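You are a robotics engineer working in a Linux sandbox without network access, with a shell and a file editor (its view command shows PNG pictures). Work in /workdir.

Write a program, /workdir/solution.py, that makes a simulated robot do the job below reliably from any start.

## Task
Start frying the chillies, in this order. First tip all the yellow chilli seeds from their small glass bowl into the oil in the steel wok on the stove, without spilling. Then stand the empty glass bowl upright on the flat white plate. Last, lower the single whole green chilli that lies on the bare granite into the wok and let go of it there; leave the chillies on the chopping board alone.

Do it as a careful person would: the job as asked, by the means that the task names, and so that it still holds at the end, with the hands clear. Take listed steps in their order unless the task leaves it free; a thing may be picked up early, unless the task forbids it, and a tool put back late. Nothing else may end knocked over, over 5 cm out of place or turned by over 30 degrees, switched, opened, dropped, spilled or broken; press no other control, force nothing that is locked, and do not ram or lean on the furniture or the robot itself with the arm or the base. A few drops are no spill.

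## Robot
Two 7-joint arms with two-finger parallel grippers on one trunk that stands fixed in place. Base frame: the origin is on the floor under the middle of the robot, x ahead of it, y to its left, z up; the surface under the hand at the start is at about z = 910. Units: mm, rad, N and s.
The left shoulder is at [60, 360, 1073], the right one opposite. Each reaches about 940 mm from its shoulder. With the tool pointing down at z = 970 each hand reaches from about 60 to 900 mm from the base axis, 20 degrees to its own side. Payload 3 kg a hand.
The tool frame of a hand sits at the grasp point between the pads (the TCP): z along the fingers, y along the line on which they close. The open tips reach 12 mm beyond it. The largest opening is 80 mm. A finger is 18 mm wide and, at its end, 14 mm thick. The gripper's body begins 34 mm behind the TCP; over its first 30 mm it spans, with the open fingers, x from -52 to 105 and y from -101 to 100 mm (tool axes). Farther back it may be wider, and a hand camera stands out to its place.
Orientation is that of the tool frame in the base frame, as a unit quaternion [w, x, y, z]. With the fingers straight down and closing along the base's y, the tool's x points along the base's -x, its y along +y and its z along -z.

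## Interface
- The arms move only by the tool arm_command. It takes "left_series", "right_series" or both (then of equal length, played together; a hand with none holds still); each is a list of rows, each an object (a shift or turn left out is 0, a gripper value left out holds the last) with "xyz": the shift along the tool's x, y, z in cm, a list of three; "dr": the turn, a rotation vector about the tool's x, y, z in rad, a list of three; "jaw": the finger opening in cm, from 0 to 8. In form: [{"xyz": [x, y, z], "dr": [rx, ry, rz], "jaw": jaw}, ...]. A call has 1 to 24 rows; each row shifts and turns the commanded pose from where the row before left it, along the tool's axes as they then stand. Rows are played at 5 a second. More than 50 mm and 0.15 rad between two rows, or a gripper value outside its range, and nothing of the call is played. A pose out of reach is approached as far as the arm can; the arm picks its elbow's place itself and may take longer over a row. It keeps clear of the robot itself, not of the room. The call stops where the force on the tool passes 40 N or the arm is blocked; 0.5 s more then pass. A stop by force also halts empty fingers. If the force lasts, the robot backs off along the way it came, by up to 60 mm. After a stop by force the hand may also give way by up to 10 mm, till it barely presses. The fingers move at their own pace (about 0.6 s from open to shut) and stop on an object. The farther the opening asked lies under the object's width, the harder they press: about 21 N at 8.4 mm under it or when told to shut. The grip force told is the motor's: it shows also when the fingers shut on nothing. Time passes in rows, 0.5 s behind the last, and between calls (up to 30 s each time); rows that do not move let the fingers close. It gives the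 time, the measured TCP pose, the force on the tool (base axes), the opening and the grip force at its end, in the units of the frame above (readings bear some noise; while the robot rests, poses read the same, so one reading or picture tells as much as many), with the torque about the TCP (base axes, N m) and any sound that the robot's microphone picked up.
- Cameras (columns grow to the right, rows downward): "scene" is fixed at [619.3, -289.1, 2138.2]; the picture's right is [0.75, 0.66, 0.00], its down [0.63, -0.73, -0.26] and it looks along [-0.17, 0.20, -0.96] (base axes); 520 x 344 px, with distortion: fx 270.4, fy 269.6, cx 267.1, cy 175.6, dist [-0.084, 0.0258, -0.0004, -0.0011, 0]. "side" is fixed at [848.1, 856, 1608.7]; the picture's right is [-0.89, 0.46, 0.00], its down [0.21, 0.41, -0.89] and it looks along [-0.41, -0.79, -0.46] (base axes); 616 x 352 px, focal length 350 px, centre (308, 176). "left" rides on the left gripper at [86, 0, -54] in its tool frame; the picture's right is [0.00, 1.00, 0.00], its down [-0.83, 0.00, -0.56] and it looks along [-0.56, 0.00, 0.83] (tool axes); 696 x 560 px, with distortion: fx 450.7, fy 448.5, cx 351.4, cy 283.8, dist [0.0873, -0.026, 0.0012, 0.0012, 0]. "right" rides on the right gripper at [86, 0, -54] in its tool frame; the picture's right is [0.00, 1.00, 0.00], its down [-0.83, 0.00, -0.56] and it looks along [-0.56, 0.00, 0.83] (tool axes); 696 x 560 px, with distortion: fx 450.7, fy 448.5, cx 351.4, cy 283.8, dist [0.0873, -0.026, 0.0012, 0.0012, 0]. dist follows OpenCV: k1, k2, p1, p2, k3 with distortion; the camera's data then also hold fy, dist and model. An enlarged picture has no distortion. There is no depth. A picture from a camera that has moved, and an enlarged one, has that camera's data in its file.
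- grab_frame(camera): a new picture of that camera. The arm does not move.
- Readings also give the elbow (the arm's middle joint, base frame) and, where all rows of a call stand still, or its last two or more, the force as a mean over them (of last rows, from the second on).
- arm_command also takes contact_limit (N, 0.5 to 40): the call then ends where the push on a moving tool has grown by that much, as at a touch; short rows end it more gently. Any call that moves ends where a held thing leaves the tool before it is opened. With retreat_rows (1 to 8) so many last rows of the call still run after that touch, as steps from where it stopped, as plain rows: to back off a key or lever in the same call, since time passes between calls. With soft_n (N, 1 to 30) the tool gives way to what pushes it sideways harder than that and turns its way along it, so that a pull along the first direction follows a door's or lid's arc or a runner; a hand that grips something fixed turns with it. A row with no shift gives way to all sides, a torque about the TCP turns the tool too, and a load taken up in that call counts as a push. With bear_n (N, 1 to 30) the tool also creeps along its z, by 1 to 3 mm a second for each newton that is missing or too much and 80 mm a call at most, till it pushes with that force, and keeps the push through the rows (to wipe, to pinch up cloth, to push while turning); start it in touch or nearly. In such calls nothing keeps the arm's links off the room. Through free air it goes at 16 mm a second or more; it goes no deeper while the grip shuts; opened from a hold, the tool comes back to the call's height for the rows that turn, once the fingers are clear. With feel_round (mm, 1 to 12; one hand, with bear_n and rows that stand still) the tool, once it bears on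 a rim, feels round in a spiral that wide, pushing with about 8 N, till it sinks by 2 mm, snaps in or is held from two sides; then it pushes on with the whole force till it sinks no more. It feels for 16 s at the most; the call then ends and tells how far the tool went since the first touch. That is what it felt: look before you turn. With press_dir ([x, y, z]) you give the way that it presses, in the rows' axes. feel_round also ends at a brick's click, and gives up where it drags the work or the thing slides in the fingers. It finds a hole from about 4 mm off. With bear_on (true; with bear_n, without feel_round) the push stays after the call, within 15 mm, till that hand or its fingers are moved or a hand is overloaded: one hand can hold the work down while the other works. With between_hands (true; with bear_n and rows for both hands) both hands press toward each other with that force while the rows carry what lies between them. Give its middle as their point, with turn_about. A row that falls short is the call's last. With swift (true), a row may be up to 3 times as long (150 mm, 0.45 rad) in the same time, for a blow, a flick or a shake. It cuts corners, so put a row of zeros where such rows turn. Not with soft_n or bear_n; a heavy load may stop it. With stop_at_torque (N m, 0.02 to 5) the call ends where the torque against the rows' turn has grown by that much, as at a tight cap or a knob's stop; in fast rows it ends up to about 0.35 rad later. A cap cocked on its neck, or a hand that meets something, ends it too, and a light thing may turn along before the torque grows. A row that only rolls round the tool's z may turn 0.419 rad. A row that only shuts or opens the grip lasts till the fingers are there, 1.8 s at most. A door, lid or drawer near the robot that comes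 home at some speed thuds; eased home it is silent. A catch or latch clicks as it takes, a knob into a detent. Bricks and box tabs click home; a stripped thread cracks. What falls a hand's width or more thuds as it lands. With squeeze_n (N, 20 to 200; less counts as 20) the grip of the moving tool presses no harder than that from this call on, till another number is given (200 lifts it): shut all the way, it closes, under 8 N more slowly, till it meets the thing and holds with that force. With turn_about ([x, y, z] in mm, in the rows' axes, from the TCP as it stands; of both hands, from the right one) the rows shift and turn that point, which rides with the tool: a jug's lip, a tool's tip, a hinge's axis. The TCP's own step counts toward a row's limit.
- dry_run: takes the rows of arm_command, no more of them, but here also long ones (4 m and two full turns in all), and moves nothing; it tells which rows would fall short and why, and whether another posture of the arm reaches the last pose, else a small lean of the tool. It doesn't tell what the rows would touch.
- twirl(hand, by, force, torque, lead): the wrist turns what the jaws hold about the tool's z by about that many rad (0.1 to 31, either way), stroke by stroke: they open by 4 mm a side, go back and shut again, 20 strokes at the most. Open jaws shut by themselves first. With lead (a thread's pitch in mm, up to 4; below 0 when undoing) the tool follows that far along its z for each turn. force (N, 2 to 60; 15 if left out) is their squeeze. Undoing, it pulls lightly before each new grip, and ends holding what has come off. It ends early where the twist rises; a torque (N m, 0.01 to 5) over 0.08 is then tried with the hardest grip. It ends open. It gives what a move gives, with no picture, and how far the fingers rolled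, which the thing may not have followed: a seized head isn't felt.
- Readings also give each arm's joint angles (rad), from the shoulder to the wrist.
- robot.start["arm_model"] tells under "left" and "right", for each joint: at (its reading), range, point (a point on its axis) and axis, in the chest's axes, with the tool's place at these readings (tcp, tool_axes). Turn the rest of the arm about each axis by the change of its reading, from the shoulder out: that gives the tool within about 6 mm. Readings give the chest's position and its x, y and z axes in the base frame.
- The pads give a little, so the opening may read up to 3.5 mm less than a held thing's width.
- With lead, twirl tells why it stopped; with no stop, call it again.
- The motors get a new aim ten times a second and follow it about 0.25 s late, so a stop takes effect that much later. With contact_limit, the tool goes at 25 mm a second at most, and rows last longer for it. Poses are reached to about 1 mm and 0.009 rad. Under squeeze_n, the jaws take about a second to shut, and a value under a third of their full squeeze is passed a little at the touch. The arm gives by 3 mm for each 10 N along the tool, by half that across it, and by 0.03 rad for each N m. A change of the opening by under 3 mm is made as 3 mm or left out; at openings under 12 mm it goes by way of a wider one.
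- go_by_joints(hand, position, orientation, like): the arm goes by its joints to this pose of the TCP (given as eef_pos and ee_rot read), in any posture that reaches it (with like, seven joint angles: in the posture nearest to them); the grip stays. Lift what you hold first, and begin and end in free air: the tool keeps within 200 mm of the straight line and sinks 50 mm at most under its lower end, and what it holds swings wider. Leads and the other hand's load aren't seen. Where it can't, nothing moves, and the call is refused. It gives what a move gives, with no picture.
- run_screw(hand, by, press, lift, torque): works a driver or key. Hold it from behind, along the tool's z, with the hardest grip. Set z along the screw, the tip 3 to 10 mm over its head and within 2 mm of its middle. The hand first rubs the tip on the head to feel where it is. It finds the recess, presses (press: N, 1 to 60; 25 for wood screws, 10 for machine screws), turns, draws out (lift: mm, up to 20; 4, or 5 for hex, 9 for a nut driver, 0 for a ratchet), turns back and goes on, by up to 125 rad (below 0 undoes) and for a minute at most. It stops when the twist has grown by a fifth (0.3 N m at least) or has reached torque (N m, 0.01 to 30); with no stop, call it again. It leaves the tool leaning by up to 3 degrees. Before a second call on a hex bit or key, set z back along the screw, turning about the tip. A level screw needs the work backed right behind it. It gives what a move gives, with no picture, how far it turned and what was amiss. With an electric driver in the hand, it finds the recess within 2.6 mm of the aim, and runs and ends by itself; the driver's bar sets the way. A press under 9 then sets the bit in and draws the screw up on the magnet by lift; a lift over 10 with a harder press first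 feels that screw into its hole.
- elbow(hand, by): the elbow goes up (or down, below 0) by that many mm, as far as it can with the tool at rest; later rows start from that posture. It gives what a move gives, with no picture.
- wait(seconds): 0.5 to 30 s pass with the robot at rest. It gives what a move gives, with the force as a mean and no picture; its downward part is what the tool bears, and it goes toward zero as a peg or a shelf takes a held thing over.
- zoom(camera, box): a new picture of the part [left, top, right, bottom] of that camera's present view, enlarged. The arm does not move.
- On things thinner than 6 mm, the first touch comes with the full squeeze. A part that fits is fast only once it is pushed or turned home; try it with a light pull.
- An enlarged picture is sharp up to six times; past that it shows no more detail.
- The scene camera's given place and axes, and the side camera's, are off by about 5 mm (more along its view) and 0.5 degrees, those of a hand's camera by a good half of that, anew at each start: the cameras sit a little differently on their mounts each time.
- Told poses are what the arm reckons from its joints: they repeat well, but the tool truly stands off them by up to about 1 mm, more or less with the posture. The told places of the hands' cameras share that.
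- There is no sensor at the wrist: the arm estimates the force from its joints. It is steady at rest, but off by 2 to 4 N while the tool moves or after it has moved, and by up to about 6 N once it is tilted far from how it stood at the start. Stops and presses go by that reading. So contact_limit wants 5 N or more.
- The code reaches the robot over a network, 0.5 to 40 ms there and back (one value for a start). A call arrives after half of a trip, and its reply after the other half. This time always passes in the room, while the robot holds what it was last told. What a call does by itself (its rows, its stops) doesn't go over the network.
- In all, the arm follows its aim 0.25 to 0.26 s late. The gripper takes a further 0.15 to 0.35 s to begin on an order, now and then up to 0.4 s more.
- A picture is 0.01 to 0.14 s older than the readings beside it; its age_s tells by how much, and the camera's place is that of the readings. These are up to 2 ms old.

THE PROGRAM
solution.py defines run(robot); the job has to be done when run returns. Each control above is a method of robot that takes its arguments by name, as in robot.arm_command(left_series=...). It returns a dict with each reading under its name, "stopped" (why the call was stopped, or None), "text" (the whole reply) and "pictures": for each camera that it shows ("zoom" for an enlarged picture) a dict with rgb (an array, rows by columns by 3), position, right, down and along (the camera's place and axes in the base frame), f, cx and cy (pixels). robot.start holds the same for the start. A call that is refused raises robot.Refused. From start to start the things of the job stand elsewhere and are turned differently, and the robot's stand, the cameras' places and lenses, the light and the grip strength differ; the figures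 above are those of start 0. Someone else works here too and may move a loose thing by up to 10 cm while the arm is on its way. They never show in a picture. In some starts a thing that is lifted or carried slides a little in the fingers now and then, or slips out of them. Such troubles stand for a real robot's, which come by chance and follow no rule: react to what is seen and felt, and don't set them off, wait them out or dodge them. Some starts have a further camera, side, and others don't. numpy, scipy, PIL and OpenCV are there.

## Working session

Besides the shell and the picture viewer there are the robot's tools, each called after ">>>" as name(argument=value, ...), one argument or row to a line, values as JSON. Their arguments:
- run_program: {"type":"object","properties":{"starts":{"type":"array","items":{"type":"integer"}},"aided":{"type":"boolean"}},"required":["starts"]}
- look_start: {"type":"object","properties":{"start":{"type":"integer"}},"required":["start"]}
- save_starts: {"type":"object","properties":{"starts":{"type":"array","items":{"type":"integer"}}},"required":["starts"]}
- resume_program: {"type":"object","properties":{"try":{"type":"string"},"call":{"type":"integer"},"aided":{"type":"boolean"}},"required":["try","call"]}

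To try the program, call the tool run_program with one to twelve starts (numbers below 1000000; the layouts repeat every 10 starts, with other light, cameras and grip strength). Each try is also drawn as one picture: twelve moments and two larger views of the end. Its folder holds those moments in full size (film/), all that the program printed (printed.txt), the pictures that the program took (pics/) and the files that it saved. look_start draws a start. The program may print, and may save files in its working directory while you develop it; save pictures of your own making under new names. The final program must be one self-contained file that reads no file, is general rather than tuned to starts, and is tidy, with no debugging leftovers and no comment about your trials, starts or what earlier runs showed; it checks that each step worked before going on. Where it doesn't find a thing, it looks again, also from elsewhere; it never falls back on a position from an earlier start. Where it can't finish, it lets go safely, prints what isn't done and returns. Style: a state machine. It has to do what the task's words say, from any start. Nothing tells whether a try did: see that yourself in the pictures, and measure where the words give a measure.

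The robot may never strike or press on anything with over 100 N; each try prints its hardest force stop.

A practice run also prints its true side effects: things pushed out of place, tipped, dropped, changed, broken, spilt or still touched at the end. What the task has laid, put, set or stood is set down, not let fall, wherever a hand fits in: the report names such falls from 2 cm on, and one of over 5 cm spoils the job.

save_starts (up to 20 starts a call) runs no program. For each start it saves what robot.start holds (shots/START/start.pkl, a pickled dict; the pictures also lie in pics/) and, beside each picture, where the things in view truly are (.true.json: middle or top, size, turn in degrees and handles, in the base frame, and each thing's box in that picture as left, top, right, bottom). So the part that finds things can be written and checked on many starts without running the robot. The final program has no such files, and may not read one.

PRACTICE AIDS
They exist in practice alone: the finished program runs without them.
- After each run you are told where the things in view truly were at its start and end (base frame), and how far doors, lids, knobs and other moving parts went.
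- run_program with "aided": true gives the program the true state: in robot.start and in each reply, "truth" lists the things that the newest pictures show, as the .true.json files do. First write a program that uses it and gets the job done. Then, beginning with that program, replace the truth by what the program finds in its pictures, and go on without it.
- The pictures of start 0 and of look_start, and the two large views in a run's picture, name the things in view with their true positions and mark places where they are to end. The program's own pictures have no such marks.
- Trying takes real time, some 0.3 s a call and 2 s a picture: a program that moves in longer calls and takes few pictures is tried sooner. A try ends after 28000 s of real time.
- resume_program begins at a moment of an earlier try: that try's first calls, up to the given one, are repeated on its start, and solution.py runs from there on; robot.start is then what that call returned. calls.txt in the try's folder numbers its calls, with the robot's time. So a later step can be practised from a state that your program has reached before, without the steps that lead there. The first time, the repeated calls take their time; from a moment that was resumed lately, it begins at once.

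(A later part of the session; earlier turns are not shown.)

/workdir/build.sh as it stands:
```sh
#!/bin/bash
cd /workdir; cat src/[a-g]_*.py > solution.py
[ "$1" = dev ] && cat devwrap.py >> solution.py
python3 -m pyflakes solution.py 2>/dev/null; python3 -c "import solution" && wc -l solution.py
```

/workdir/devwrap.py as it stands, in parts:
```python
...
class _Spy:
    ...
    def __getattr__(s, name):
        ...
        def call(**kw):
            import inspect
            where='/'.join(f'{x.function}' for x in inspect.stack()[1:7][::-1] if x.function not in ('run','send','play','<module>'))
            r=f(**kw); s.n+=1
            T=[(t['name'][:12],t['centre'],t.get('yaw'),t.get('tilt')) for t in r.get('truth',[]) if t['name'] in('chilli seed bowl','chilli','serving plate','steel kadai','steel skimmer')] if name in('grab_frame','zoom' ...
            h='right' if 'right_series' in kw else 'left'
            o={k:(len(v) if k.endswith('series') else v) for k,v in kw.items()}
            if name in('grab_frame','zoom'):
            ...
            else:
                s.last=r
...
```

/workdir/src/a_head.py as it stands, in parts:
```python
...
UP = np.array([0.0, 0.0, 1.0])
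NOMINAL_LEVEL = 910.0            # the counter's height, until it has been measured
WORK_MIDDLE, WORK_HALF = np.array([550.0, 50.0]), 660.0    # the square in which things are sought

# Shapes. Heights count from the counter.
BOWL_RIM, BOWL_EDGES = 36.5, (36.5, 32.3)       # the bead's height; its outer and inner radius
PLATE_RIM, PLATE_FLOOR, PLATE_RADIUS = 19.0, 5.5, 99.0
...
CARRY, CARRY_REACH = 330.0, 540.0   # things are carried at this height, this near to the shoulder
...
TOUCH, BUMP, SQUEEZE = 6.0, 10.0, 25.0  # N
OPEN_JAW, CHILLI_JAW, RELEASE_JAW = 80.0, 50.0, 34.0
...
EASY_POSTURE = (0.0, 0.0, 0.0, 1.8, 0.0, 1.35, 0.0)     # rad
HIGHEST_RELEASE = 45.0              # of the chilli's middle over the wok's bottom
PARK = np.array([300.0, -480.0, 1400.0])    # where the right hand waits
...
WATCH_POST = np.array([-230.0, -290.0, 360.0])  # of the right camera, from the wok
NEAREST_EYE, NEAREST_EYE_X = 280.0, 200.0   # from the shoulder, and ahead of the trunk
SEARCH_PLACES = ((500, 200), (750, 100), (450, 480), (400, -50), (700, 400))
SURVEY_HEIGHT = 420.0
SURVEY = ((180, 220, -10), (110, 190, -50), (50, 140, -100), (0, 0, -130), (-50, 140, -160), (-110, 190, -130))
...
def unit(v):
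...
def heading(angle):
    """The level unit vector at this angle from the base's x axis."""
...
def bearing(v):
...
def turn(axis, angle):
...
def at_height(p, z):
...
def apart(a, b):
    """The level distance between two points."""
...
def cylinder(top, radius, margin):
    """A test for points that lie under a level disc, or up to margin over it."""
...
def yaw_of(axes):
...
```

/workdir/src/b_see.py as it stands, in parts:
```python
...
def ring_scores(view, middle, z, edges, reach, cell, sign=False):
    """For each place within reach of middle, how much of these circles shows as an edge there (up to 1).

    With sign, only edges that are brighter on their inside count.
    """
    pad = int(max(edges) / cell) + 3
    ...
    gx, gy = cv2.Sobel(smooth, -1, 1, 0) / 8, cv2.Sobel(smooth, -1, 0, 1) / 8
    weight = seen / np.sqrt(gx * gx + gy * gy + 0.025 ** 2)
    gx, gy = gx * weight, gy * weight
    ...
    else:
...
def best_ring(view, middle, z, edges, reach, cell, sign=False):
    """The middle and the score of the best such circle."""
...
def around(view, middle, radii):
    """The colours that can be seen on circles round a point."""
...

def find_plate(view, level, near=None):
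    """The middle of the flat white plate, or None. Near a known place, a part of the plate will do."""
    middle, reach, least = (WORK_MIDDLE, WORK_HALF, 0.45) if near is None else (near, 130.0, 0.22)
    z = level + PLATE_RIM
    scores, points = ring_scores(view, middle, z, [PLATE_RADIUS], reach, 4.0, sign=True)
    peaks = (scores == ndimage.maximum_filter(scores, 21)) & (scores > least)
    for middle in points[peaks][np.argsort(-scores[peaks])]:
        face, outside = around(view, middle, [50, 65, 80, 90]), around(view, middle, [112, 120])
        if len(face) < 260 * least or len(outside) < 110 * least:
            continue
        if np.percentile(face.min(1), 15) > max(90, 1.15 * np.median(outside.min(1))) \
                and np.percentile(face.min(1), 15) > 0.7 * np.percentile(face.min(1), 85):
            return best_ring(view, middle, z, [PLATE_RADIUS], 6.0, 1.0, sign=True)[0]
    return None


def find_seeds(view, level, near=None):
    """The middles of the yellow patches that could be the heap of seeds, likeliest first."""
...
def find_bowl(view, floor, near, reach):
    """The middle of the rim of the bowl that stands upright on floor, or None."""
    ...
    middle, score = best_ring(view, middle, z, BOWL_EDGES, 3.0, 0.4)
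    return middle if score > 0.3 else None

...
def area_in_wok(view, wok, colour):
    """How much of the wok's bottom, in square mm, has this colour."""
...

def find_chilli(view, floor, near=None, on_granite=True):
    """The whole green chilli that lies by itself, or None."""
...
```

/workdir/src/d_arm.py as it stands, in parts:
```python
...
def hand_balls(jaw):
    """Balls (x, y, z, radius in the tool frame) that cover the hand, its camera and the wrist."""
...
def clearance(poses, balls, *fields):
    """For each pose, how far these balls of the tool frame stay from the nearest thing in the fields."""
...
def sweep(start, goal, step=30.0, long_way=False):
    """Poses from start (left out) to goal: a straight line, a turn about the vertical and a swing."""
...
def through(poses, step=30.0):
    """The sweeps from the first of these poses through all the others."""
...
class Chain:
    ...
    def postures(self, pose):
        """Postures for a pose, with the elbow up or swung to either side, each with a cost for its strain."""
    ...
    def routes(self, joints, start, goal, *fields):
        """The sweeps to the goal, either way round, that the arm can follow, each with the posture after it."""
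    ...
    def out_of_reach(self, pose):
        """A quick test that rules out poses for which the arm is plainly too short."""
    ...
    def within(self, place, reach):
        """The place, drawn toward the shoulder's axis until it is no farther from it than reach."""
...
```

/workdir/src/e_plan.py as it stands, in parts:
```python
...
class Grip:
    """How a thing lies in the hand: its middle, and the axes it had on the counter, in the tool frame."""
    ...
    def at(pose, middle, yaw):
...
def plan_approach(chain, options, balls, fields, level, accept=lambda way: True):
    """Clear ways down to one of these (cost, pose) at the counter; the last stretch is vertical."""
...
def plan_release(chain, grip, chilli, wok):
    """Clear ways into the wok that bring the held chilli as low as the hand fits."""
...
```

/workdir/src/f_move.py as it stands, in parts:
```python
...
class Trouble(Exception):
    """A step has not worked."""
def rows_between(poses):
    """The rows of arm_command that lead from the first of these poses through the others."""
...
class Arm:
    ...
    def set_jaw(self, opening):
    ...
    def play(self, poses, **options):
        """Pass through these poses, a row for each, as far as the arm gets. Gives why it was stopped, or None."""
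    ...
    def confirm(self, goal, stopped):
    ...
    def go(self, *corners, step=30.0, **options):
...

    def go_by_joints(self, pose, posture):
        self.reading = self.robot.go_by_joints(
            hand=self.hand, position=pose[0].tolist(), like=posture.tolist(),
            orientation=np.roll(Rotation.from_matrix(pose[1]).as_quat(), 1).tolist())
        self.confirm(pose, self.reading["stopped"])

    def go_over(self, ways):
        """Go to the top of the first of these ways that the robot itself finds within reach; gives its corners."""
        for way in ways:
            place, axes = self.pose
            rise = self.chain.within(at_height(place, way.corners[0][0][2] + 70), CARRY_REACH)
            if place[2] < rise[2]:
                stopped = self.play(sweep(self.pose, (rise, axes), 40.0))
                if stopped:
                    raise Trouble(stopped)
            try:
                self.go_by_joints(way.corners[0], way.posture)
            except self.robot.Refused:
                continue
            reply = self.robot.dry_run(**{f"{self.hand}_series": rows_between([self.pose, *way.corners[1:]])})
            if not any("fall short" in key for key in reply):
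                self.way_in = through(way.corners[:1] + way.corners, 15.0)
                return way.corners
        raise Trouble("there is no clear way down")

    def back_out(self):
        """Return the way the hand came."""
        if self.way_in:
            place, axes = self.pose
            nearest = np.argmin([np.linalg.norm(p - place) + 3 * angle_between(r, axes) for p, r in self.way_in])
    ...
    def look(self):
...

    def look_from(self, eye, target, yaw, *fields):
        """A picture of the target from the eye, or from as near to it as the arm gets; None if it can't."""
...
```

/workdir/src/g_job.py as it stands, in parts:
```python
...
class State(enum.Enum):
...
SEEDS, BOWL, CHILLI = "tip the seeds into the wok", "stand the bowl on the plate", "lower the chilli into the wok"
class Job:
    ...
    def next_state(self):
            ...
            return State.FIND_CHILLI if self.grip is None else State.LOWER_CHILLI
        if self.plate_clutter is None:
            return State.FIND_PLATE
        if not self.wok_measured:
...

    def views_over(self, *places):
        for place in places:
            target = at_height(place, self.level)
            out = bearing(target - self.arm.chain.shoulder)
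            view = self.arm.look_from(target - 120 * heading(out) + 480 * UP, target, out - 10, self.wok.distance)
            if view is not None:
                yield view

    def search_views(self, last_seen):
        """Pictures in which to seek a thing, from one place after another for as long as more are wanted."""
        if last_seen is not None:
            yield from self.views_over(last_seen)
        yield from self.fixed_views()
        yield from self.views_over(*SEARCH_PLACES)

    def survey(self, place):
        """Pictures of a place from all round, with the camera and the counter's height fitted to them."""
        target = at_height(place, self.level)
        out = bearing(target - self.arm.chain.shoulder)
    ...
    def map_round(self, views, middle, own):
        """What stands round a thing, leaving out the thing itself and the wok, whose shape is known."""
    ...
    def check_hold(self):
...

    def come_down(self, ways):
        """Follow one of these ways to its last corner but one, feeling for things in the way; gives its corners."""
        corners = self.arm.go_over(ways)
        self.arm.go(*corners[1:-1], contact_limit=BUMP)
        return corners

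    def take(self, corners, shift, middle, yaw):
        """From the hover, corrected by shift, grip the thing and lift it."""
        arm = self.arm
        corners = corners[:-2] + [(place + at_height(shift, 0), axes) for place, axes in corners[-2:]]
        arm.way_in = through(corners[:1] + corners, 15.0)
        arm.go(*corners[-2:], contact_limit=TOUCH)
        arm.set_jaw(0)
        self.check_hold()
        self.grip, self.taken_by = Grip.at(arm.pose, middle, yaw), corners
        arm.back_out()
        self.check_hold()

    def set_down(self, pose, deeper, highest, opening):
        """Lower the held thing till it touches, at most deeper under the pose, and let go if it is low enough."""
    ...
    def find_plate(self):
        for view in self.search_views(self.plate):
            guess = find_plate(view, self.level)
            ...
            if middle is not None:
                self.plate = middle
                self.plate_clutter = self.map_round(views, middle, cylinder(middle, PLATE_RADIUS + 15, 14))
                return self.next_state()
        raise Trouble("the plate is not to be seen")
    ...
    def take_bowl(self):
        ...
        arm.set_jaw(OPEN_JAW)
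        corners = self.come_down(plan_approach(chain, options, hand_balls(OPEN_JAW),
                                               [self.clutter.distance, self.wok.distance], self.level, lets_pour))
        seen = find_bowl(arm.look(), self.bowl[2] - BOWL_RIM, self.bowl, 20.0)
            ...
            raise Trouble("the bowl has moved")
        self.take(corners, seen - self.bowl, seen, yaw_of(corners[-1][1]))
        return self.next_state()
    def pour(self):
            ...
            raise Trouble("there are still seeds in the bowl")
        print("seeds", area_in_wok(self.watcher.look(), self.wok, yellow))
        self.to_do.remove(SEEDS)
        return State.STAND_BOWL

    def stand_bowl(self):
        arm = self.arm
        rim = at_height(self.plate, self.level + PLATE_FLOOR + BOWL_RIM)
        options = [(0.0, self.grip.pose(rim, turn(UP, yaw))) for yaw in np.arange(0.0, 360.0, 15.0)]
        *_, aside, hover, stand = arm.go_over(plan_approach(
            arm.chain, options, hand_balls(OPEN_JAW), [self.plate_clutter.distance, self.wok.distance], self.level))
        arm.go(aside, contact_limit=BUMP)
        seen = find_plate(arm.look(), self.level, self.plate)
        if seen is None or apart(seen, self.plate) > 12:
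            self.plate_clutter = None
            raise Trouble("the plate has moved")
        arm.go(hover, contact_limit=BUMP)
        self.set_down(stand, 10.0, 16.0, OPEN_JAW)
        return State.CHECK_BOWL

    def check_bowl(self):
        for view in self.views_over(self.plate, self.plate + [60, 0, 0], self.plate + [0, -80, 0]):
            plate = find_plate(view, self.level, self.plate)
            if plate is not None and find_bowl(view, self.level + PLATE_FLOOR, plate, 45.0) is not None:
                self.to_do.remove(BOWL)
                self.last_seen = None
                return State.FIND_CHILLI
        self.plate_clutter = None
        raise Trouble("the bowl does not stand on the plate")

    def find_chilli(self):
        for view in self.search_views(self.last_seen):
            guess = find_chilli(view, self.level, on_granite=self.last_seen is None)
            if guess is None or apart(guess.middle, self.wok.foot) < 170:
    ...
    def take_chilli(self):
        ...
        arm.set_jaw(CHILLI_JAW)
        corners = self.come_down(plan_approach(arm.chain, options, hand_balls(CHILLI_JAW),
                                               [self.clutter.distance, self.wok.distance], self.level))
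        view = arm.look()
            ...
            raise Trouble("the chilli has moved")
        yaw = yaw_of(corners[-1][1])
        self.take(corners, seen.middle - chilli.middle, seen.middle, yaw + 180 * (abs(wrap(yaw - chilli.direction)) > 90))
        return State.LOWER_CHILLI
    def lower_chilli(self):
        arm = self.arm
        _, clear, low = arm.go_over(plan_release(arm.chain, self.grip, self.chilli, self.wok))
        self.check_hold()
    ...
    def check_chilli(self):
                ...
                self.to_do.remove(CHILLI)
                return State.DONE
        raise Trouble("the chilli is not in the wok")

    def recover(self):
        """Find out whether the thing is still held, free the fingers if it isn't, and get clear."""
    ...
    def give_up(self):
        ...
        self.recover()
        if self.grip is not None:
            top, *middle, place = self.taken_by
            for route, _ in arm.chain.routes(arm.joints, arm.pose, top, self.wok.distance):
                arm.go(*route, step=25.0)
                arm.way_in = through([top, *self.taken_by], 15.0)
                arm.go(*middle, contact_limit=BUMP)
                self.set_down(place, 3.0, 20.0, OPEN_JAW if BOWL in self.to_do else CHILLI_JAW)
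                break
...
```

```bash
cd /workdir && cat > ed.py <<'E'
def sub(f, old, new):
    p=f'/workdir/src/{f}.py'; s=open(p).read()
    assert s.count(old)==1, (f, s.count(old), old[:60])
    open(p,'w').write(s.replace(old,new))
def between(f, a, b, new):
    p=f'/workdir/src/{f}.py'; s=open(p).read()
    i=s.index(a); j=s.index(b,i) if b else len(s)
    open(p,'w').write(s[:i]+new+s[j:])
E
python3 - <<'E'
from ed import *
sub('b_see','''    With sign, only edges that are brighter on their inside count.
''','''    With sign, only clear edges that are brighter on their inside count; without, even the faint ones of glass.
''')
sub('b_see','gy * gy + 0.025 ** 2)','gy * gy + (0.025 if sign else 0.008) ** 2)')
sub('b_see','return middle if score > 0.3 else None','return middle if score > 0.38 else None')
between('b_see','def find_plate','def find_seeds','''def find_plate(view, level, near=None):
    """The middle of the flat white plate, or None. Near a known place, a shaded part of the plate will do."""
    middle, reach, least, even = (WORK_MIDDLE, WORK_HALF, 0.45, 0.65) if near is None else (near, 130.0, 0.22, 0.45)
    z = level + PLATE_RIM
    scores, points = ring_scores(view, middle, z, [PLATE_RADIUS], reach, 4.0, sign=True)
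    peaks = (scores == ndimage.maximum_filter(scores, 21)) & (scores > least) & (points[..., 0] > AHEAD_OF_TRUNK)
    for middle in points[peaks][np.argsort(-scores[peaks])]:
        face, outside = around(view, middle, [55, 68, 80, 90]), around(view, middle, [112, 120])
        if len(face) < 260 * least or len(outside) < 110 * least:
            continue
        dull, bright = np.percentile(face.min(1), [15, 85])
        if dull > max(80, 1.15 * np.median(outside.min(1)), even * bright):
            return best_ring(view, middle, z, [PLATE_RADIUS], 6.0, 1.0, sign=True)[0]
    return None


''')
sub('a_head','NEAREST_EYE, NEAREST_EYE_X = 280.0, 200.0   # from the shoulder, and ahead of the trunk\n','NEAREST_EYE = 280.0                             # from the shoulder\n')
sub('a_head','''are sought
''','''are sought
AHEAD_OF_TRUNK = 200.0           # the least x of a thing or a viewpoint
''')
between('f_move','    def look_from',None,'''    def look_from(self, eye, target, yaw, *fields, raised=0.0):
        """A picture of the target from the eye, or from as near to it as the arm gets; None if it can't.

        The target shows that many degrees over the picture's middle, where a held thing doesn't hide it.
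        """
        away = at_height(eye - self.chain.shoulder, 0)
        for back, twist in itertools.product((0, 40, 80, 140, 200, 280), (0, -25, 25, -60, 60)):
            there = eye - away + unit(away) * max(np.linalg.norm(away) - back, NEAREST_EYE)
            there[0] = max(there[0], AHEAD_OF_TRUNK)
            along = unit(target - there)
            down = unit(np.cross(along, heading(yaw + twist + 90)))
            pose = self.camera.pose(there, np.c_[np.cross(down, along), down, along] @ turn([1, 0, 0], -raised))
            if self.chain.out_of_reach(pose) or (fields and clearance([pose], hand_balls(OPEN_JAW), *fields)[0] < 60):
                continue
            strain, posture = min(self.chain.postures(pose), key=lambda item: item[0], default=(np.inf, None))
            if strain < MOST_STRAIN and self.go_by_joints(pose, posture):
                return self.look()
        return None


''')
between('f_move','    def go_by_joints','    def back_out','''    def go_by_joints(self, pose, posture):
        """Go to a pose in free air, into this posture. Gives False if the robot finds no way there."""
        try:
            self.reading = self.robot.go_by_joints(
                hand=self.hand, position=pose[0].tolist(), like=posture.tolist(),
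                orientation=np.roll(Rotation.from_matrix(pose[1]).as_quat(), 1).tolist())
        except self.robot.Refused:
            return False
        self.confirm(pose, self.reading["stopped"])
        return True

    def go_over(self, ways):
        """Go to the top of the first of these ways that the robot itself finds within reach, and give that way."""
        for way in ways:
            place, axes = self.pose
            rise = self.chain.within(at_height(place, way.corners[0][0][2] + 70), CARRY_REACH)
            if place[2] < rise[2]:
                stopped = self.play(sweep(self.pose, (rise, axes), 40.0))
                if stopped:
                    raise Trouble(stopped)
            if not self.go_by_joints(way.corners[0], way.posture):
                continue
            reply = self.robot.dry_run(**{f"{self.hand}_series": rows_between([self.pose, *way.corners[1:]])})
            if not any("fall short" in key for key in reply):
                self.way_in = through(way.corners[:1] + way.corners, 15.0)
                return way
        raise Trouble("there is no clear way down")

''')
sub('a_head','HIGHEST_RELEASE =','MOST_STRAIN = 12.0                  # of a posture for looking\nHIGHEST_RELEASE =')
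between('g_job','    def views_over','    def search_views','''    def views_over(self, *places):
        for place in places:
            target = at_height(place, self.level)
            out = bearing(target - self.arm.chain.shoulder)
            view = self.arm.look_from(target - 120 * heading(out) + 480 * UP, target, out - 10, self.wok.distance,
                                      raised=0.0 if self.grip is None else 16.0)
            if view is not None:
                yield view

    def plate_views(self):
        """Pictures that show the plate, from one side after another; each brings its place up to date."""
        for view in self.views_over(*self.plate + np.array(PLATE_EYES)):
            middle = find_plate(view, self.level, self.plate)
            if middle is not None:
                self.plate = middle
                yield view

''')
sub('a_head','SURVEY_HEIGHT =','PLATE_EYES = ((0, 0, 0), (90, 0, 0), (0, -90, 0), (0, 90, 0))   # from the plate\nSURVEY_HEIGHT =')
between('g_job','    def come_down','    def set_down','''    def come_down(self, ways):
        """Follow one of these ways to its last corner but one, feeling for things in the way, and give that way."""
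        way = self.arm.go_over(ways)
        self.arm.go(*way.corners[1:-1], contact_limit=BUMP)
        return way

    def take(self, way, shift, middle, yaw):
        """From the hover, corrected by shift, grip the thing and lift it."""
        arm = self.arm
        way.corners[-2:] = [(place + at_height(shift, 0), axes) for place, axes in way.corners[-2:]]
        arm.way_in = through(way.corners[:1] + way.corners, 15.0)
        arm.go(*way.corners[-2:], contact_limit=TOUCH)
        arm.set_jaw(0)
        self.check_hold()
        self.grip, self.taken_by = Grip.at(arm.pose, middle, yaw), way
        arm.back_out()
        self.check_hold()

''')
sub('g_job','''        corners = self.come_down(plan_approach(chain, options, hand_balls(OPEN_JAW),
                                               [self''','''        way = self.come_down(plan_approach(chain, options, hand_balls(OPEN_JAW),
                                           [self''')
sub('g_job','self.take(corners, seen - self.bowl, seen, yaw_of(corners[-1][1]))','self.take(way, seen - self.bowl, seen, yaw_of(way.corners[-1][1]))')
sub('g_job','''        corners = self.come_down(plan_approach(arm.chain, options, hand_balls(CHILLI_JAW),
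                                               [self''','''        way = self.come_down(plan_approach(arm.chain, options, hand_balls(CHILLI_JAW),
                                           [self''')
sub('g_job','''        yaw = yaw_of(corners[-1][1])
        self.take(corners,''','''        yaw = yaw_of(way.corners[-1][1])
        self.take(way,''')
sub('g_job','arm.go_over(plan_release(arm.chain, self.grip, self.chilli, self.wok))','arm.go_over(plan_release(arm.chain, self.grip, self.chilli, self.wok)).corners')
between('g_job','    def stand_bowl','    def find_chilli','''    def stand_bowl(self):
        arm = self.arm
        if next(self.plate_views(), None) is None:
            raise Trouble("the plate is not to be seen")
        rim = at_height(self.plate, self.level + PLATE_FLOOR + BOWL_RIM)
        options = [(0.0, self.grip.pose(rim, turn(UP, yaw))) for yaw in np.arange(0.0, 360.0, 15.0)]
        ways = plan_approach(arm.chain, options, hand_balls(OPEN_JAW),
                             [self.plate_clutter.distance, self.wok.distance], self.level)
        _, aside, hover, stand = arm.go_over(ways).corners
        arm.go(aside, contact_limit=BUMP)
        view = arm.look()
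        if len(around(view, self.plate, [PLATE_RADIUS])) > 25:
            seen = find_plate(view, self.level, self.plate)
            if seen is None or apart(seen, self.plate) > 15:
                raise Trouble("the plate has moved")
        arm.go(hover, contact_limit=BUMP)
        self.set_down(stand, 10.0, 16.0, OPEN_JAW)
        return State.CHECK_BOWL

    def check_bowl(self):
        for view in self.plate_views():
            if find_bowl(view, self.level + PLATE_FLOOR, self.plate, 45.0) is not None:
                self.to_do.remove(BOWL)
                self.last_seen = None
                return State.FIND_CHILLI
        raise Trouble("the bowl does not stand on the plate")

''')
between('g_job','        if self.grip is not None:\n            top','        return State.DONE\n\n\ndef run','''        if self.grip is not None:
            for route, _ in arm.chain.routes(arm.joints, arm.pose, self.taken_by.corners[0], self.wok.distance):
                arm.go(*route, step=25.0)
                break
            way = self.come_down([self.taken_by])
            self.set_down(way.corners[-1], 3.0, 20.0, OPEN_JAW if BOWL in self.to_do else CHILLI_JAW)
''')
sub('g_job','''        print("seeds", area_in_wok(self.watcher.look(), self.wok, yellow))
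''','''        if area_in_wok(self.watcher.look(), self.wok, yellow) < 100:
            print("The bowl is empty, but no seeds show in the wok.")
''')
sub('g_job','for view in self.search_views(self.plate):','for view in self.search_views(None):')
sub('g_job','''                self.plate = middle
                self.plate_clutter = self.map_round(views, middle, cylinder(middle, PLATE_RADIUS + 15, 14))''','''                self.plate_clutter = self.map_round(views, middle, cylinder(middle, PLATE_RADIUS + 15, 14))
                self.plate = middle''')
sub('g_job','        if self.plate_clutter is None:\n            return State.FIND_PLATE','        if self.plate is None:\n            return State.FIND_PLATE')
E
./build.sh dev; sed -i 's/o={k:(len(v) if k.endswith(.series.) else v) for k,v in kw.items()}/o={k:(len(v) if k.endswith("series") else np.round(v,2).tolist() if k=="like" else v) for k,v in kw.items() if k not in("position","orientation")}\n            h=kw.get("hand",h)/' devwrap.py; sed -i "s/            r=f(\*\*kw); s.n+=1/            try: r=f(**kw)\n            except s.Refused as e: s.log.write(f'REFUSED {where} {e}\\\\n'); raise\n            s.n+=1/" devwrap.py; ./build.sh dev; grep -n "REFUSED" devwrap.py
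```

```text
1381 solution.py
1384 solution.py
15:            except s.Refused as e: s.log.write(f'REFUSED {where} {e}\n'); raise
```

>>> run_program(
  starts=[2,3,6,7,9,10],
  aided=true,
)

```text
start 2: the program ran to its end; ended at 230 s after 103 calls; force stops 0; side effects: none; picture: runs/009_start2/film.png
truly, at the start (base frame, mm): chilli seed bowl middle [678.0, 162.0, 929.0], turned 43.0 degrees; steel kadai middle [672.0, -210.0, 1076.0], turned -89.0 degrees; serving plate middle [449.0, 485.0, 920.0], turned -22.0 degrees; chilli middle [365.0, 266.0, 920.0], turned -72.0 degrees; steel skimmer middle [608.0, -265.0, 1103.0], turned -142.0 degrees
truly, at the end (base frame, mm): chilli seed bowl middle [447.0, 484.0, 935.0], turned -116.0 degrees; steel kadai middle [672.0, -210.0, 1076.0], turned -89.0 degrees; serving plate middle [449.0, 485.0, 920.0], turned -22.0 degrees; chilli middle [647.0, -180.0, 1046.0], turned 140.0 degrees; igniter button middle [540.0, -157.0, 951.0], slid to -0.0 (shut 0.0, open 6.0); steel skimmer middle [607.0, -265.0, 1103.0], turned -142.0 degrees; front left burner knob middle [522.0, -222.0, 954.0], turned to 0.0 degrees (shut 0.0, open 170.0); large burner head middle [672.0, -210.0, 1008.0], turned -15.0 degrees; pan support middle [672.0, -210.0, 1012.0], turned -43.0 degrees
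truly, parts that move: front left burner knob turns from 0 (shut) to 170 (open) degrees: 0 at the start, 0 to 0 on the way, 0 at the end; igniter button slides from 0 (shut) to 6 (open) mm: -0 at the start, -0 to -0 on the way, -0 at the end; top drawer unit drawer slides from 0 (shut) to 475 (open) mm: 0 at the start, 0 to 0 on the way, 0 at the end; back left burner knob turns from 0 (shut) to 170 (open) degrees: 0 at the start, 0 to 0 on the way, 0 at the end; back right burner knob turns from 0 (shut) to 170 (open) degrees: 0 at the start, 0 to 0 on the way, 0 at the end; second drawer unit drawer slides from 0 (shut) to 475 (open) mm: 0 at the start, 0 to 0 on the way, 0 at the end
All done.

start 3: the program ran to its end; ended at 237 s after 103 calls; force stops 0; side effects: none; picture: runs/009_start3/film.png
truly, at the start (base frame, mm): chilli seed bowl middle [801.0, 54.0, 929.0], turned -63.0 degrees; steel kadai middle [622.0, -210.0, 1076.0], turned -89.0 degrees; serving plate middle [366.0, 382.0, 920.0], turned -2.0 degrees; chilli middle [402.0, 198.0, 920.0], turned 63.0 degrees
truly, at the end (base frame, mm): chilli seed bowl middle [368.0, 382.0, 935.0], turned 157.0 degrees; steel kadai middle [622.0, -210.0, 1076.0], turned -89.0 degrees; serving plate middle [366.0, 382.0, 920.0], turned -2.0 degrees; chilli middle [599.0, -175.0, 1046.0], turned 135.0 degrees; steel skimmer middle [558.0, -265.0, 1103.0], turned -142.0 degrees; igniter button middle [490.0, -157.0, 951.0], slid to -0.0 (shut 0.0, open 6.0); large burner head middle [622.0, -210.0, 1008.0], turned -15.0 degrees; pan support middle [622.0, -210.0, 1012.0], turned -43.0 degrees; front left burner knob middle [472.0, -222.0, 954.0], turned to 0.0 degrees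 (shut 0.0, open 170.0); back left burner knob middle [472.0, -355.0, 954.0], turned to 0.0 degrees (shut 0.0, open 170.0)
truly, parts that move: front left burner knob turns from 0 (shut) to 170 (open) degrees: 0 at the start, 0 to 0 on the way, 0 at the end; igniter button slides from 0 (shut) to 6 (open) mm: -0 at the start, -0 to -0 on the way, -0 at the end; back left burner knob turns from 0 (shut) to 170 (open) degrees: 0 at the start, 0 to 0 on the way, 0 at the end; back right burner knob turns from 0 (shut) to 170 (open) degrees: 0 at the start, 0 to 0 on the way, 0 at the end; top drawer unit drawer slides from 0 (shut) to 475 (open) mm: 0 at the start, 0 to 0 on the way, 0 at the end; second drawer unit drawer slides from 0 (shut) to 475 (open) mm: 0 at the start, 0 to 0 on the way, 0 at the end
All done.

start 6: the program ran to its end; ended at 286 s after 129 calls; force stops 0; side effects: none; picture: runs/009_start6/film.png
truly, at the start (base frame, mm): chilli seed bowl middle [678.0, 77.0, 929.0], turned 14.0 degrees; steel kadai middle [622.0, -160.0, 1076.0], turned -89.0 degrees; serving plate middle [472.0, 420.0, 920.0], turned -180.0 degrees; chilli middle [396.0, 164.0, 920.0], turned 172.0 degrees
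truly, at the end (base frame, mm): chilli seed bowl middle [473.0, 420.0, 935.0], turned -79.0 degrees; steel kadai middle [622.0, -160.0, 1076.0], turned -89.0 degrees; serving plate middle [472.0, 420.0, 920.0], turned -180.0 degrees; chilli middle [667.0, -173.0, 1043.0], turned -52.0 degrees; steel skimmer middle [557.0, -215.0, 1103.0], turned -142.0 degrees; igniter button middle [490.0, -107.0, 951.0], slid to -0.0 (shut 0.0, open 6.0); pan support middle [622.0, -160.0, 1012.0], turned -43.0 degrees; front left burner knob middle [472.0, -172.0, 954.0], turned to 0.0 degrees (shut 0.0, open 170.0); back left burner knob middle [472.0, -305.0, 954.0], turned to 0.0 degrees (shut 0.0, open 170.0)
truly, parts that move: front left burner knob turns from 0 (shut) to 170 (open) degrees: 0 at the start, 0 to 0 on the way, 0 at the end; igniter button slides from 0 (shut) to 6 (open) mm: -0 at the start, -0 to -0 on the way, -0 at the end; back left burner knob turns from 0 (shut) to 170 (open) degrees: 0 at the start, 0 to 0 on the way, 0 at the end; back right burner knob turns from 0 (shut) to 170 (open) degrees: 0 at the start, 0 to 0 on the way, 0 at the end; top drawer unit drawer slides from 0 (shut) to 475 (open) mm: 0 at the start, 0 to 0 on the way, 0 at the end; second drawer unit drawer slides from 0 (shut) to 475 (open) mm: 0 at the start, 0 to 0 on the way, 0 at the end
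TAKE_BOWL: stopped in row 8 (left hand): the held thing left the tool; the commanded pose is now the measured one
All done.

start 7: the program ran to its end; ended at 270 s after 134 calls; force stops 0; side effects: none; picture: runs/009_start7/film.png
truly, at the start (base frame, mm): chilli seed bowl middle [629.0, 88.0, 929.0], turned -49.0 degrees; steel kadai middle [622.0, -210.0, 1076.0], turned -89.0 degrees; serving plate middle [378.0, 446.0, 920.0], turned 103.0 degrees; chilli middle [290.0, 158.0, 920.0], turned 75.0 degrees; steel skimmer middle [558.0, -265.0, 1103.0], turned -142.0 degrees; pan support middle [622.0, -210.0, 1012.0], turned -43.0 degrees; igniter button middle [490.0, -157.0, 951.0], slid to -0.0 (shut 0.0, open 6.0); front left burner knob middle [472.0, -222.0, 954.0], turned to 0.0 degrees (shut 0.0, open 170.0)
truly, at the end (base frame, mm): chilli seed bowl middle [378.0, 446.0, 935.0], turned -93.0 degrees; steel kadai middle [622.0, -210.0, 1076.0], turned -89.0 degrees; serving plate middle [378.0, 446.0, 920.0], turned 103.0 degrees; chilli middle [658.0, -188.0, 1042.0], turned 14.0 degrees; steel skimmer middle [557.0, -265.0, 1103.0], turned -141.0 degrees; igniter button middle [490.0, -157.0, 951.0], slid to -0.0 (shut 0.0, open 6.0); pan support middle [622.0, -210.0, 1012.0], turned -43.0 degrees; front left burner knob middle [472.0, -222.0, 954.0], turned to 0.0 degrees (shut 0.0, open 170.0); salt pot lid middle [775.0, 165.0, 984.0], turned -90.0 degrees
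truly, parts that move: igniter button slides from 0 (shut) to 6 (open) mm: -0 at the start, -0 to -0 on the way, -0 at the end; front left burner knob turns from 0 (shut) to 170 (open) degrees: 0 at the start, 0 to 0 on the way, 0 at the end; back left burner knob turns from 0 (shut) to 170 (open) degrees: 0 at the start, 0 to 0 on the way, 0 at the end; top drawer unit drawer slides from 0 (shut) to 475 (open) mm: 0 at the start, 0 to 0 on the way, 0 at the end; back right burner knob turns from 0 (shut) to 170 (open) degrees: 0 at the start, 0 to 0 on the way, 0 at the end; second drawer unit drawer slides from 0 (shut) to 475 (open) mm: 0 at the start, 0 to 0 on the way, 0 at the end
TAKE_CHILLI: there is no clear way down
TAKE_CHILLI: there is no clear way down
All done.

start 9: the program ran to its end; ended at 229 s after 102 calls; force stops 0; side effects: none; picture: runs/009_start9/film.png
truly, at the start (base frame, mm): chilli seed bowl middle [693.0, 56.0, 929.0], turned 167.0 degrees; steel kadai middle [622.0, -160.0, 1076.0], turned -89.0 degrees; serving plate middle [428.0, 372.0, 920.0], turned 125.0 degrees; chilli middle [492.0, 136.0, 920.0], turned -88.0 degrees; steel skimmer middle [558.0, -215.0, 1103.0], turned -142.0 degrees; large burner head middle [622.0, -160.0, 1008.0], turned -15.0 degrees; pan support middle [622.0, -160.0, 1012.0], turned -43.0 degrees; front left burner knob middle [472.0, -172.0, 954.0], turned to 0.0 degrees (shut 0.0, open 170.0)
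truly, at the end (base frame, mm): chilli seed bowl middle [429.0, 372.0, 935.0], turned 77.0 degrees; steel kadai middle [622.0, -160.0, 1076.0], turned -89.0 degrees; serving plate middle [428.0, 372.0, 920.0], turned 125.0 degrees; chilli middle [599.0, -127.0, 1046.0], turned 136.0 degrees; steel skimmer middle [558.0, -215.0, 1103.0], turned -142.0 degrees; igniter button middle [490.0, -107.0, 951.0], slid to -0.0 (shut 0.0, open 6.0); large burner head middle [622.0, -160.0, 1008.0], turned -15.0 degrees; pan support middle [622.0, -160.0, 1012.0], turned -43.0 degrees; front left burner knob middle [472.0, -172.0, 954.0], turned to 0.0 degrees (shut 0.0, open 170.0); back left burner knob middle [472.0, -305.0, 954.0], turned to 0.0 degrees (shut 0.0, open 170.0)
truly, parts that move: front left burner knob turns from 0 (shut) to 170 (open) degrees: 0 at the start, 0 to 0 on the way, 0 at the end; igniter button slides from 0 (shut) to 6 (open) mm: -0 at the start, -0 to -0 on the way, -0 at the end; back left burner knob turns from 0 (shut) to 170 (open) degrees: 0 at the start, 0 to 0 on the way, 0 at the end; back right burner knob turns from 0 (shut) to 170 (open) degrees: 0 at the start, 0 to 0 on the way, 0 at the end; top drawer unit drawer slides from 0 (shut) to 475 (open) mm: 0 at the start, 0 to 0 on the way, 0 at the end; second drawer unit drawer slides from 0 (shut) to 475 (open) mm: 0 at the start, 0 to 0 on the way, 0 at the end
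All done.

start 10: the program ran to its end; ended at 234 s after 103 calls; force stops 0; side effects: none; picture: runs/009_start10/film.png
truly, at the start (base frame, mm): chilli seed bowl middle [531.0, 147.0, 929.0], turned -128.0 degrees; steel kadai middle [622.0, -210.0, 1076.0], turned -89.0 degrees; serving plate middle [427.0, 370.0, 920.0], turned 91.0 degrees; chilli middle [391.0, 106.0, 920.0], turned -5.0 degrees
truly, at the end (base frame, mm): chilli seed bowl middle [425.0, 369.0, 935.0], turned 52.0 degrees; steel kadai middle [622.0, -210.0, 1076.0], turned -89.0 degrees; serving plate middle [427.0, 370.0, 920.0], turned 91.0 degrees; chilli middle [597.0, -177.0, 1047.0], turned 136.0 degrees; steel skimmer middle [558.0, -265.0, 1103.0], turned -142.0 degrees; igniter button middle [490.0, -157.0, 951.0], slid to -0.0 (shut 0.0, open 6.0); front left burner knob middle [472.0, -222.0, 954.0], turned to 0.0 degrees (shut 0.0, open 170.0); pan support middle [622.0, -210.0, 1012.0], turned -43.0 degrees; back left burner knob middle [472.0, -355.0, 954.0], turned to 0.0 degrees (shut 0.0, open 170.0)
truly, parts that move: front left burner knob turns from 0 (shut) to 170 (open) degrees: 0 at the start, 0 to 0 on the way, 0 at the end; igniter button slides from 0 (shut) to 6 (open) mm: -0 at the start, -0 to -0 on the way, -0 at the end; top drawer unit drawer slides from 0 (shut) to 475 (open) mm: 0 at the start, 0 to 0 on the way, 0 at the end; back left burner knob turns from 0 (shut) to 170 (open) degrees: 0 at the start, 0 to 0 on the way, 0 at the end; back right burner knob turns from 0 (shut) to 170 (open) degrees: 0 at the start, 0 to 0 on the way, 0 at the end; second drawer unit drawer slides from 0 (shut) to 475 (open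) mm: 0 at the start, 0 to 0 on the way, 0 at the end
All done.
```

```bash
cd /workdir && grep -n -B4 -A8 "left the tool" runs/009_start6/log.txt | cut -c1-330; echo; grep -n "take_chilli\|REFUSED" runs/009_start7/log.txt | cut -c1-420; grep -c REFUSED runs/009_*/log.txt; grep -h STOP runs/009_*/log.txt | cut -c1-250
```

```text
40-40 t=74.5 take_bowl/come_down/go/move {'left_series': 12, 'contact_limit': 10.0} p=[679.3, 75.7, 985.4] F=[-1.3, 0.6, 0.8] w=80.1/0.1 q=[-0.4, 0.62, 0.9, 1.76, -0.2, 0.84, -1.09]  
41-41 take_bowl/look PIC left [('chilli seed ', [678.0, 77.0, 929.0], 14.0, 0), ('steel kadai', [622.0, -160.0, 1076.0], -89.0, 0), ('serving plat', [472.0, 420.0, 920.0], -180.0, 0), ('chilli', [396.0, 164.0, 920.0], 172.0, 0), ('steel skimme', [558.0, -215.0, 1103.0], -142.0, 10)]
42-42 t=77.0 take_bowl/take/go/move {'left_series': 3, 'contact_limit': 6.0} p=[678.3, 75.9, 940.9] F=[0.3, 0.2, 1.0] w=80.1/0.0 q=[-0.37, 0.68, 0.85, 1.79, -0.24, 0.76, -1.08]  
43-43 t=78.7 take_bowl/take/set_jaw {'left_series': 1, 'squeeze_n': 25.0} p=[678.3, 75.9, 940.8] F=[0.4, 0.3, 1.0] w=70.6/26.9 q=[-0.37, 0.68, 0.85, 1.79, -0.24, 0.76, -1.08]  
44:44 t=80.6 take_bowl/take/back_out/move {'left_series': 22} p=[678.6, 100.6, 1023.6] F=[0.1, 1.1, 0.2] w=40.0/0.0 q=[-0.5, 0.56, 0.97, 1.76, -0.16, 0.91, -1.12] STOP stopped in row 8 (left hand): the held thing left the tool; the commanded pose is now the measured one 
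45-45 t=82.1 recover/wait {'seconds': 1.0} p=[678.6, 100.7, 1023.6] F=[0.0, 1.2, 0.0] w=0.0/21.3 q=[-0.5, 0.56, 0.97, 1.76, -0.16, 0.91, -1.12]  
46-46 t=83.4 recover/set_jaw {'left_series': 1, 'squeeze_n': 25.0} p=[678.6, 100.7, 1023.6] F=[0.0, 1.2, 0.0] w=80.1/0.0 q=[-0.5, 0.56, 0.97, 1.76, -0.16, 0.91, -1.12]  
47-47 t=87.7 recover/back_out/move {'left_series': 19} p=[565.4, 167.9, 1238.0] F=[-0.6, 0.5, -0.7] w=80.1/0.1 q=[-0.94, -0.29, 1.03, 1.82, 0.6, 1.46, -1.56]  
48-48 t=91.0 find_bowl/search_views/views_over/look_from/go_by_joints {'hand': 'left', 'like': [0.59, 0.19, 0.08, 1.28, -0.56, 1.79, -0.96]} p=[586.2, 97.1, 1301.7] F=[2.1, -0.7, 0.6] w=80.1/0.0 q=[0.57, 0.19, 0.1, 1.28, -0.56, 1.79, -0.96]  
49-49 find_bowl/search_views/views_over/look_from/look PIC left [('chilli seed ', [670.0, 80.0, 929.0], 11.0, 0), ('steel kadai', [622.0, -160.0, 1076.0], -89.0, 0), ('serving plat', [472.0, 420.0, 920.0], -180.0, 0), ('chilli', [396.0, 164.0, 920.0], 172.0, 0), ('steel skimme', [558.0, -215.0, 1103.0], -142.0, 10)]
50-50 t=92.9 find_bowl/survey/look_from/go_by_joints {'hand': 'left', 'like': [0.46, 0.03, 0.02, 1.51, -0.08, 1.71, -0.09]} p=[545.3, 129.0, 1265.3] F=[1.3, -0.1, 0.0] w=80.1/0.0 q=[0.46, 0.03, 0.01, 1.52, -0.08, 1.71, -0.09]  
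51-51 find_bowl/survey/look_from/look PIC left [('chilli seed ', [670.0, 80.0, 929.0], 11.0, 0), ('steel kadai', [622.0, -160.0, 1076.0], -89.0, 0), ('serving plat', [472.0, 420.0, 920.0], -180.0, 0), ('chilli', [396.0, 164.0, 920.0], 172.0, 0), ('steel skimme', [558.0, -215.0, 1103.0], -142.0, 10)]
52-52 t=95.4 find_bowl/survey/look_from/go_by_joints {'hand': 'left', 'like': [0.31, 0.33, 0.02, 1.14, -0.18, 1.67, -1.41]} p=[682.6, 191.4, 1260.5] F=[-0.4, -0.4, 0.0] w=80.1/0.0 q=[0.31, 0.34, 0.02, 1.14, -0.18, 1.67, -1.42]  

83:83 t=171.4 take_chilli/set_jaw {'left_series': 1, 'squeeze_n': 25.0} p=[176.1, 88.9, 1232.9] F=[1.3, -3.5, -0.8] w=50.0/0.0 q=[1.24, -0.8, 0.3, 2.46, -0.58, 1.63, -1.61]  
99:99 t=193.9 take_chilli/set_jaw {'left_series': 1, 'squeeze_n': 25.0} p=[179.8, 81.4, 1231.0] F=[1.5, -2.7, -1.8] w=50.0/0.0 q=[1.24, -0.76, 0.31, 2.44, -0.61, 1.64, -1.55]  
115:115 t=217.5 take_chilli/set_jaw {'left_series': 1, 'squeeze_n': 25.0} p=[179.9, 81.6, 1231.5] F=[0.4, -2.2, -1.7] w=50.0/0.1 q=[1.24, -0.76, 0.31, 2.44, -0.62, 1.64, -1.54]  
116:116 t=219.1 take_chilli/come_down/go_over {'left_series': 2} p=[179.9, 81.2, 1309.6] F=[-0.2, -2.2, -0.9] w=50.0/0.1 q=[1.21, -0.73, 0.31, 2.24, -0.64, 1.76, -1.67]  
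117:117 t=221.0 take_chilli/come_down/go_over/go_by_joints {'hand': 'left', 'like': [0.76, -0.58, 0.12, 2.18, -0.24, 1.86, -0.77]} p=[289.9, 160.6, 1239.9] F=[1.9, -1.4, 1.0] w=50.0/0.0 q=[0.74, -0.58, 0.12, 2.17, -0.23, 1.86, -0.78]  
118:118 t=None take_chilli/come_down/go_over {'left_series': 3} p=None F=None w=None/None q=[]  
119:119 t=232.3 take_chilli/come_down/go/move {'left_series': 10, 'contact_limit': 10.0} p=[290.2, 161.1, 971.6] F=[1.2, -0.6, 2.6] w=50.0/0.0 q=[0.72, -0.41, 0.15, 2.74, -0.26, 1.15, -0.58]  
120:120 take_chilli/look PIC left [('chilli seed ', [378.0, 446.0, 935.0], -93.0, 0), ('steel kadai', [622.0, -210.0, 1076.0], -89.0, 0), ('serving plat', [378.0, 446.0, 920.0], 103.0, 0), ('chilli', [290.0, 158.0, 920.0], 75.0, 0), ('steel skimme', [558.0, -265.0, 1103.0], -142.0, 10)]
121:121 t=234.8 take_chilli/take/go/move {'left_series': 3, 'contact_limit': 6.0} p=[289.3, 161.5, 926.3] F=[1.9, -1.7, 1.6] w=50.0/0.1 q=[0.71, -0.3, 0.15, 2.79, -0.29, 1.01, -0.55]  
122:122 t=236.1 take_chilli/take/set_jaw {'left_series': 1, 'squeeze_n': 25.0} p=[289.3, 161.5, 926.2] F=[1.9, -1.7, 1.6] w=10.8/23.8 q=[0.71, -0.3, 0.15, 2.79, -0.29, 1.01, -0.55]  
123:123 t=241.1 take_chilli/take/back_out/move {'left_series': 22} p=[290.2, 162.6, 1225.4] F=[-0.1, 0.2, 0.1] w=10.8/24.0 q=[0.74, -0.59, 0.12, 2.22, -0.22, 1.83, -0.77]  
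124:124 t=241.8 take_chilli/take/back_out/move {'left_series': 1} p=[289.1, 160.9, 1239.6] F=[0.5, 0.2, -0.3] w=10.8/24.0 q=[0.74, -0.58, 0.13, 2.18, -0.23, 1.86, -0.78]  
runs/009_start10/log.txt:0
runs/009_start2/log.txt:0
runs/009_start3/log.txt:0
runs/009_start6/log.txt:0
runs/009_start7/log.txt:0
runs/009_start9/log.txt:0
66 t=144.1 stand_bowl/set_down {'left_series': 7, 'contact_limit': 6.0} p=[426.2, 368.8, 947.5] F=[1.8, 0.2, -0.6] w=70.7/21.0 q=[0.04, -0.16, -0.06, 2.55, -0.02, 1.09, -3.14] STOP stopped in row 7 (left hand): the force on the tool changed by as muc
67 t=146.4 stand_bowl/set_down {'left_series': 7, 'contact_limit': 6.0} p=[450.5, 486.1, 949.5] F=[1.9, 1.2, 0.9] w=70.7/18.1 q=[-0.3, -0.03, -0.01, 2.4, -0.01, 1.13, -3.18] STOP stopped in row 7 (left hand): the force on the tool changed by as much 
100 t=224.4 lower_chilli/set_down {'left_series': 13, 'contact_limit': 6.0} p=[641.5, -180.0, 1070.0] F=[0.8, 1.1, -0.3] w=10.6/20.2 q=[0.72, 0.85, 0.03, 0.82, 0.06, 1.35, -3.22] STOP stopped in row 13 (left hand): the force on the tool changed by as
66 t=146.1 stand_bowl/set_down {'left_series': 7, 'contact_limit': 6.0} p=[363.9, 381.9, 946.9] F=[-0.1, 1.5, 0.3] w=70.3/22.4 q=[-0.07, -0.41, 0.0, 2.8, -0.02, 1.0, -3.2] STOP stopped in row 7 (left hand): the force on the tool changed by as much as
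44 t=80.6 take_bowl/take/back_out/move {'left_series': 22} p=[678.6, 100.6, 1023.6] F=[0.1, 1.1, 0.2] w=40.0/0.0 q=[-0.5, 0.56, 0.97, 1.76, -0.16, 0.91, -1.12] STOP stopped in row 8 (left hand): the held thing left the tool; the commanded pose is now
92 t=197.2 stand_bowl/set_down {'left_series': 7, 'contact_limit': 6.0} p=[474.0, 420.0, 945.6] F=[0.6, -0.7, 1.3] w=70.0/26.4 q=[-0.06, -0.01, -0.07, 2.39, -0.05, 1.11, -3.23] STOP stopped in row 7 (left hand): the force on the tool changed by as mu
125 t=278.4 lower_chilli/set_down {'left_series': 12, 'contact_limit': 6.0} p=[661.9, -192.3, 1056.0] F=[1.5, 0.0, 1.0] w=12.6/27.6 q=[0.72, 0.82, 0.04, 0.95, -0.02, 1.12, -3.19] STOP stopped in row 12 (left hand): the force on the tool changed by as
65 t=139.3 stand_bowl/set_down {'left_series': 7, 'contact_limit': 6.0} p=[377.7, 446.3, 947.7] F=[-0.7, 1.7, 0.3] w=71.0/23.1 q=[-0.23, -0.26, -0.04, 2.66, -0.01, 1.09, -3.14] STOP stopped in row 7 (left hand): the force on the tool changed by as mu
130 t=262.3 lower_chilli/set_down {'left_series': 12, 'contact_limit': 6.0} p=[661.2, -188.1, 1053.1] F=[-0.6, -1.9, 0.4] w=10.8/24.1 q=[0.82, 0.86, -0.0, 0.89, -0.4, 1.22, -1.97] STOP stopped in row 12 (left hand): the force on the tool changed by a
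66 t=145.4 stand_bowl/set_down {'left_series': 7, 'contact_limit': 6.0} p=[428.7, 372.0, 947.3] F=[2.6, -0.3, 5.4] w=70.7/21.9 q=[0.05, -0.04, -0.07, 2.42, -0.01, 1.28, -3.16] STOP stopped in row 7 (left hand): the force on the tool changed by as muc
```

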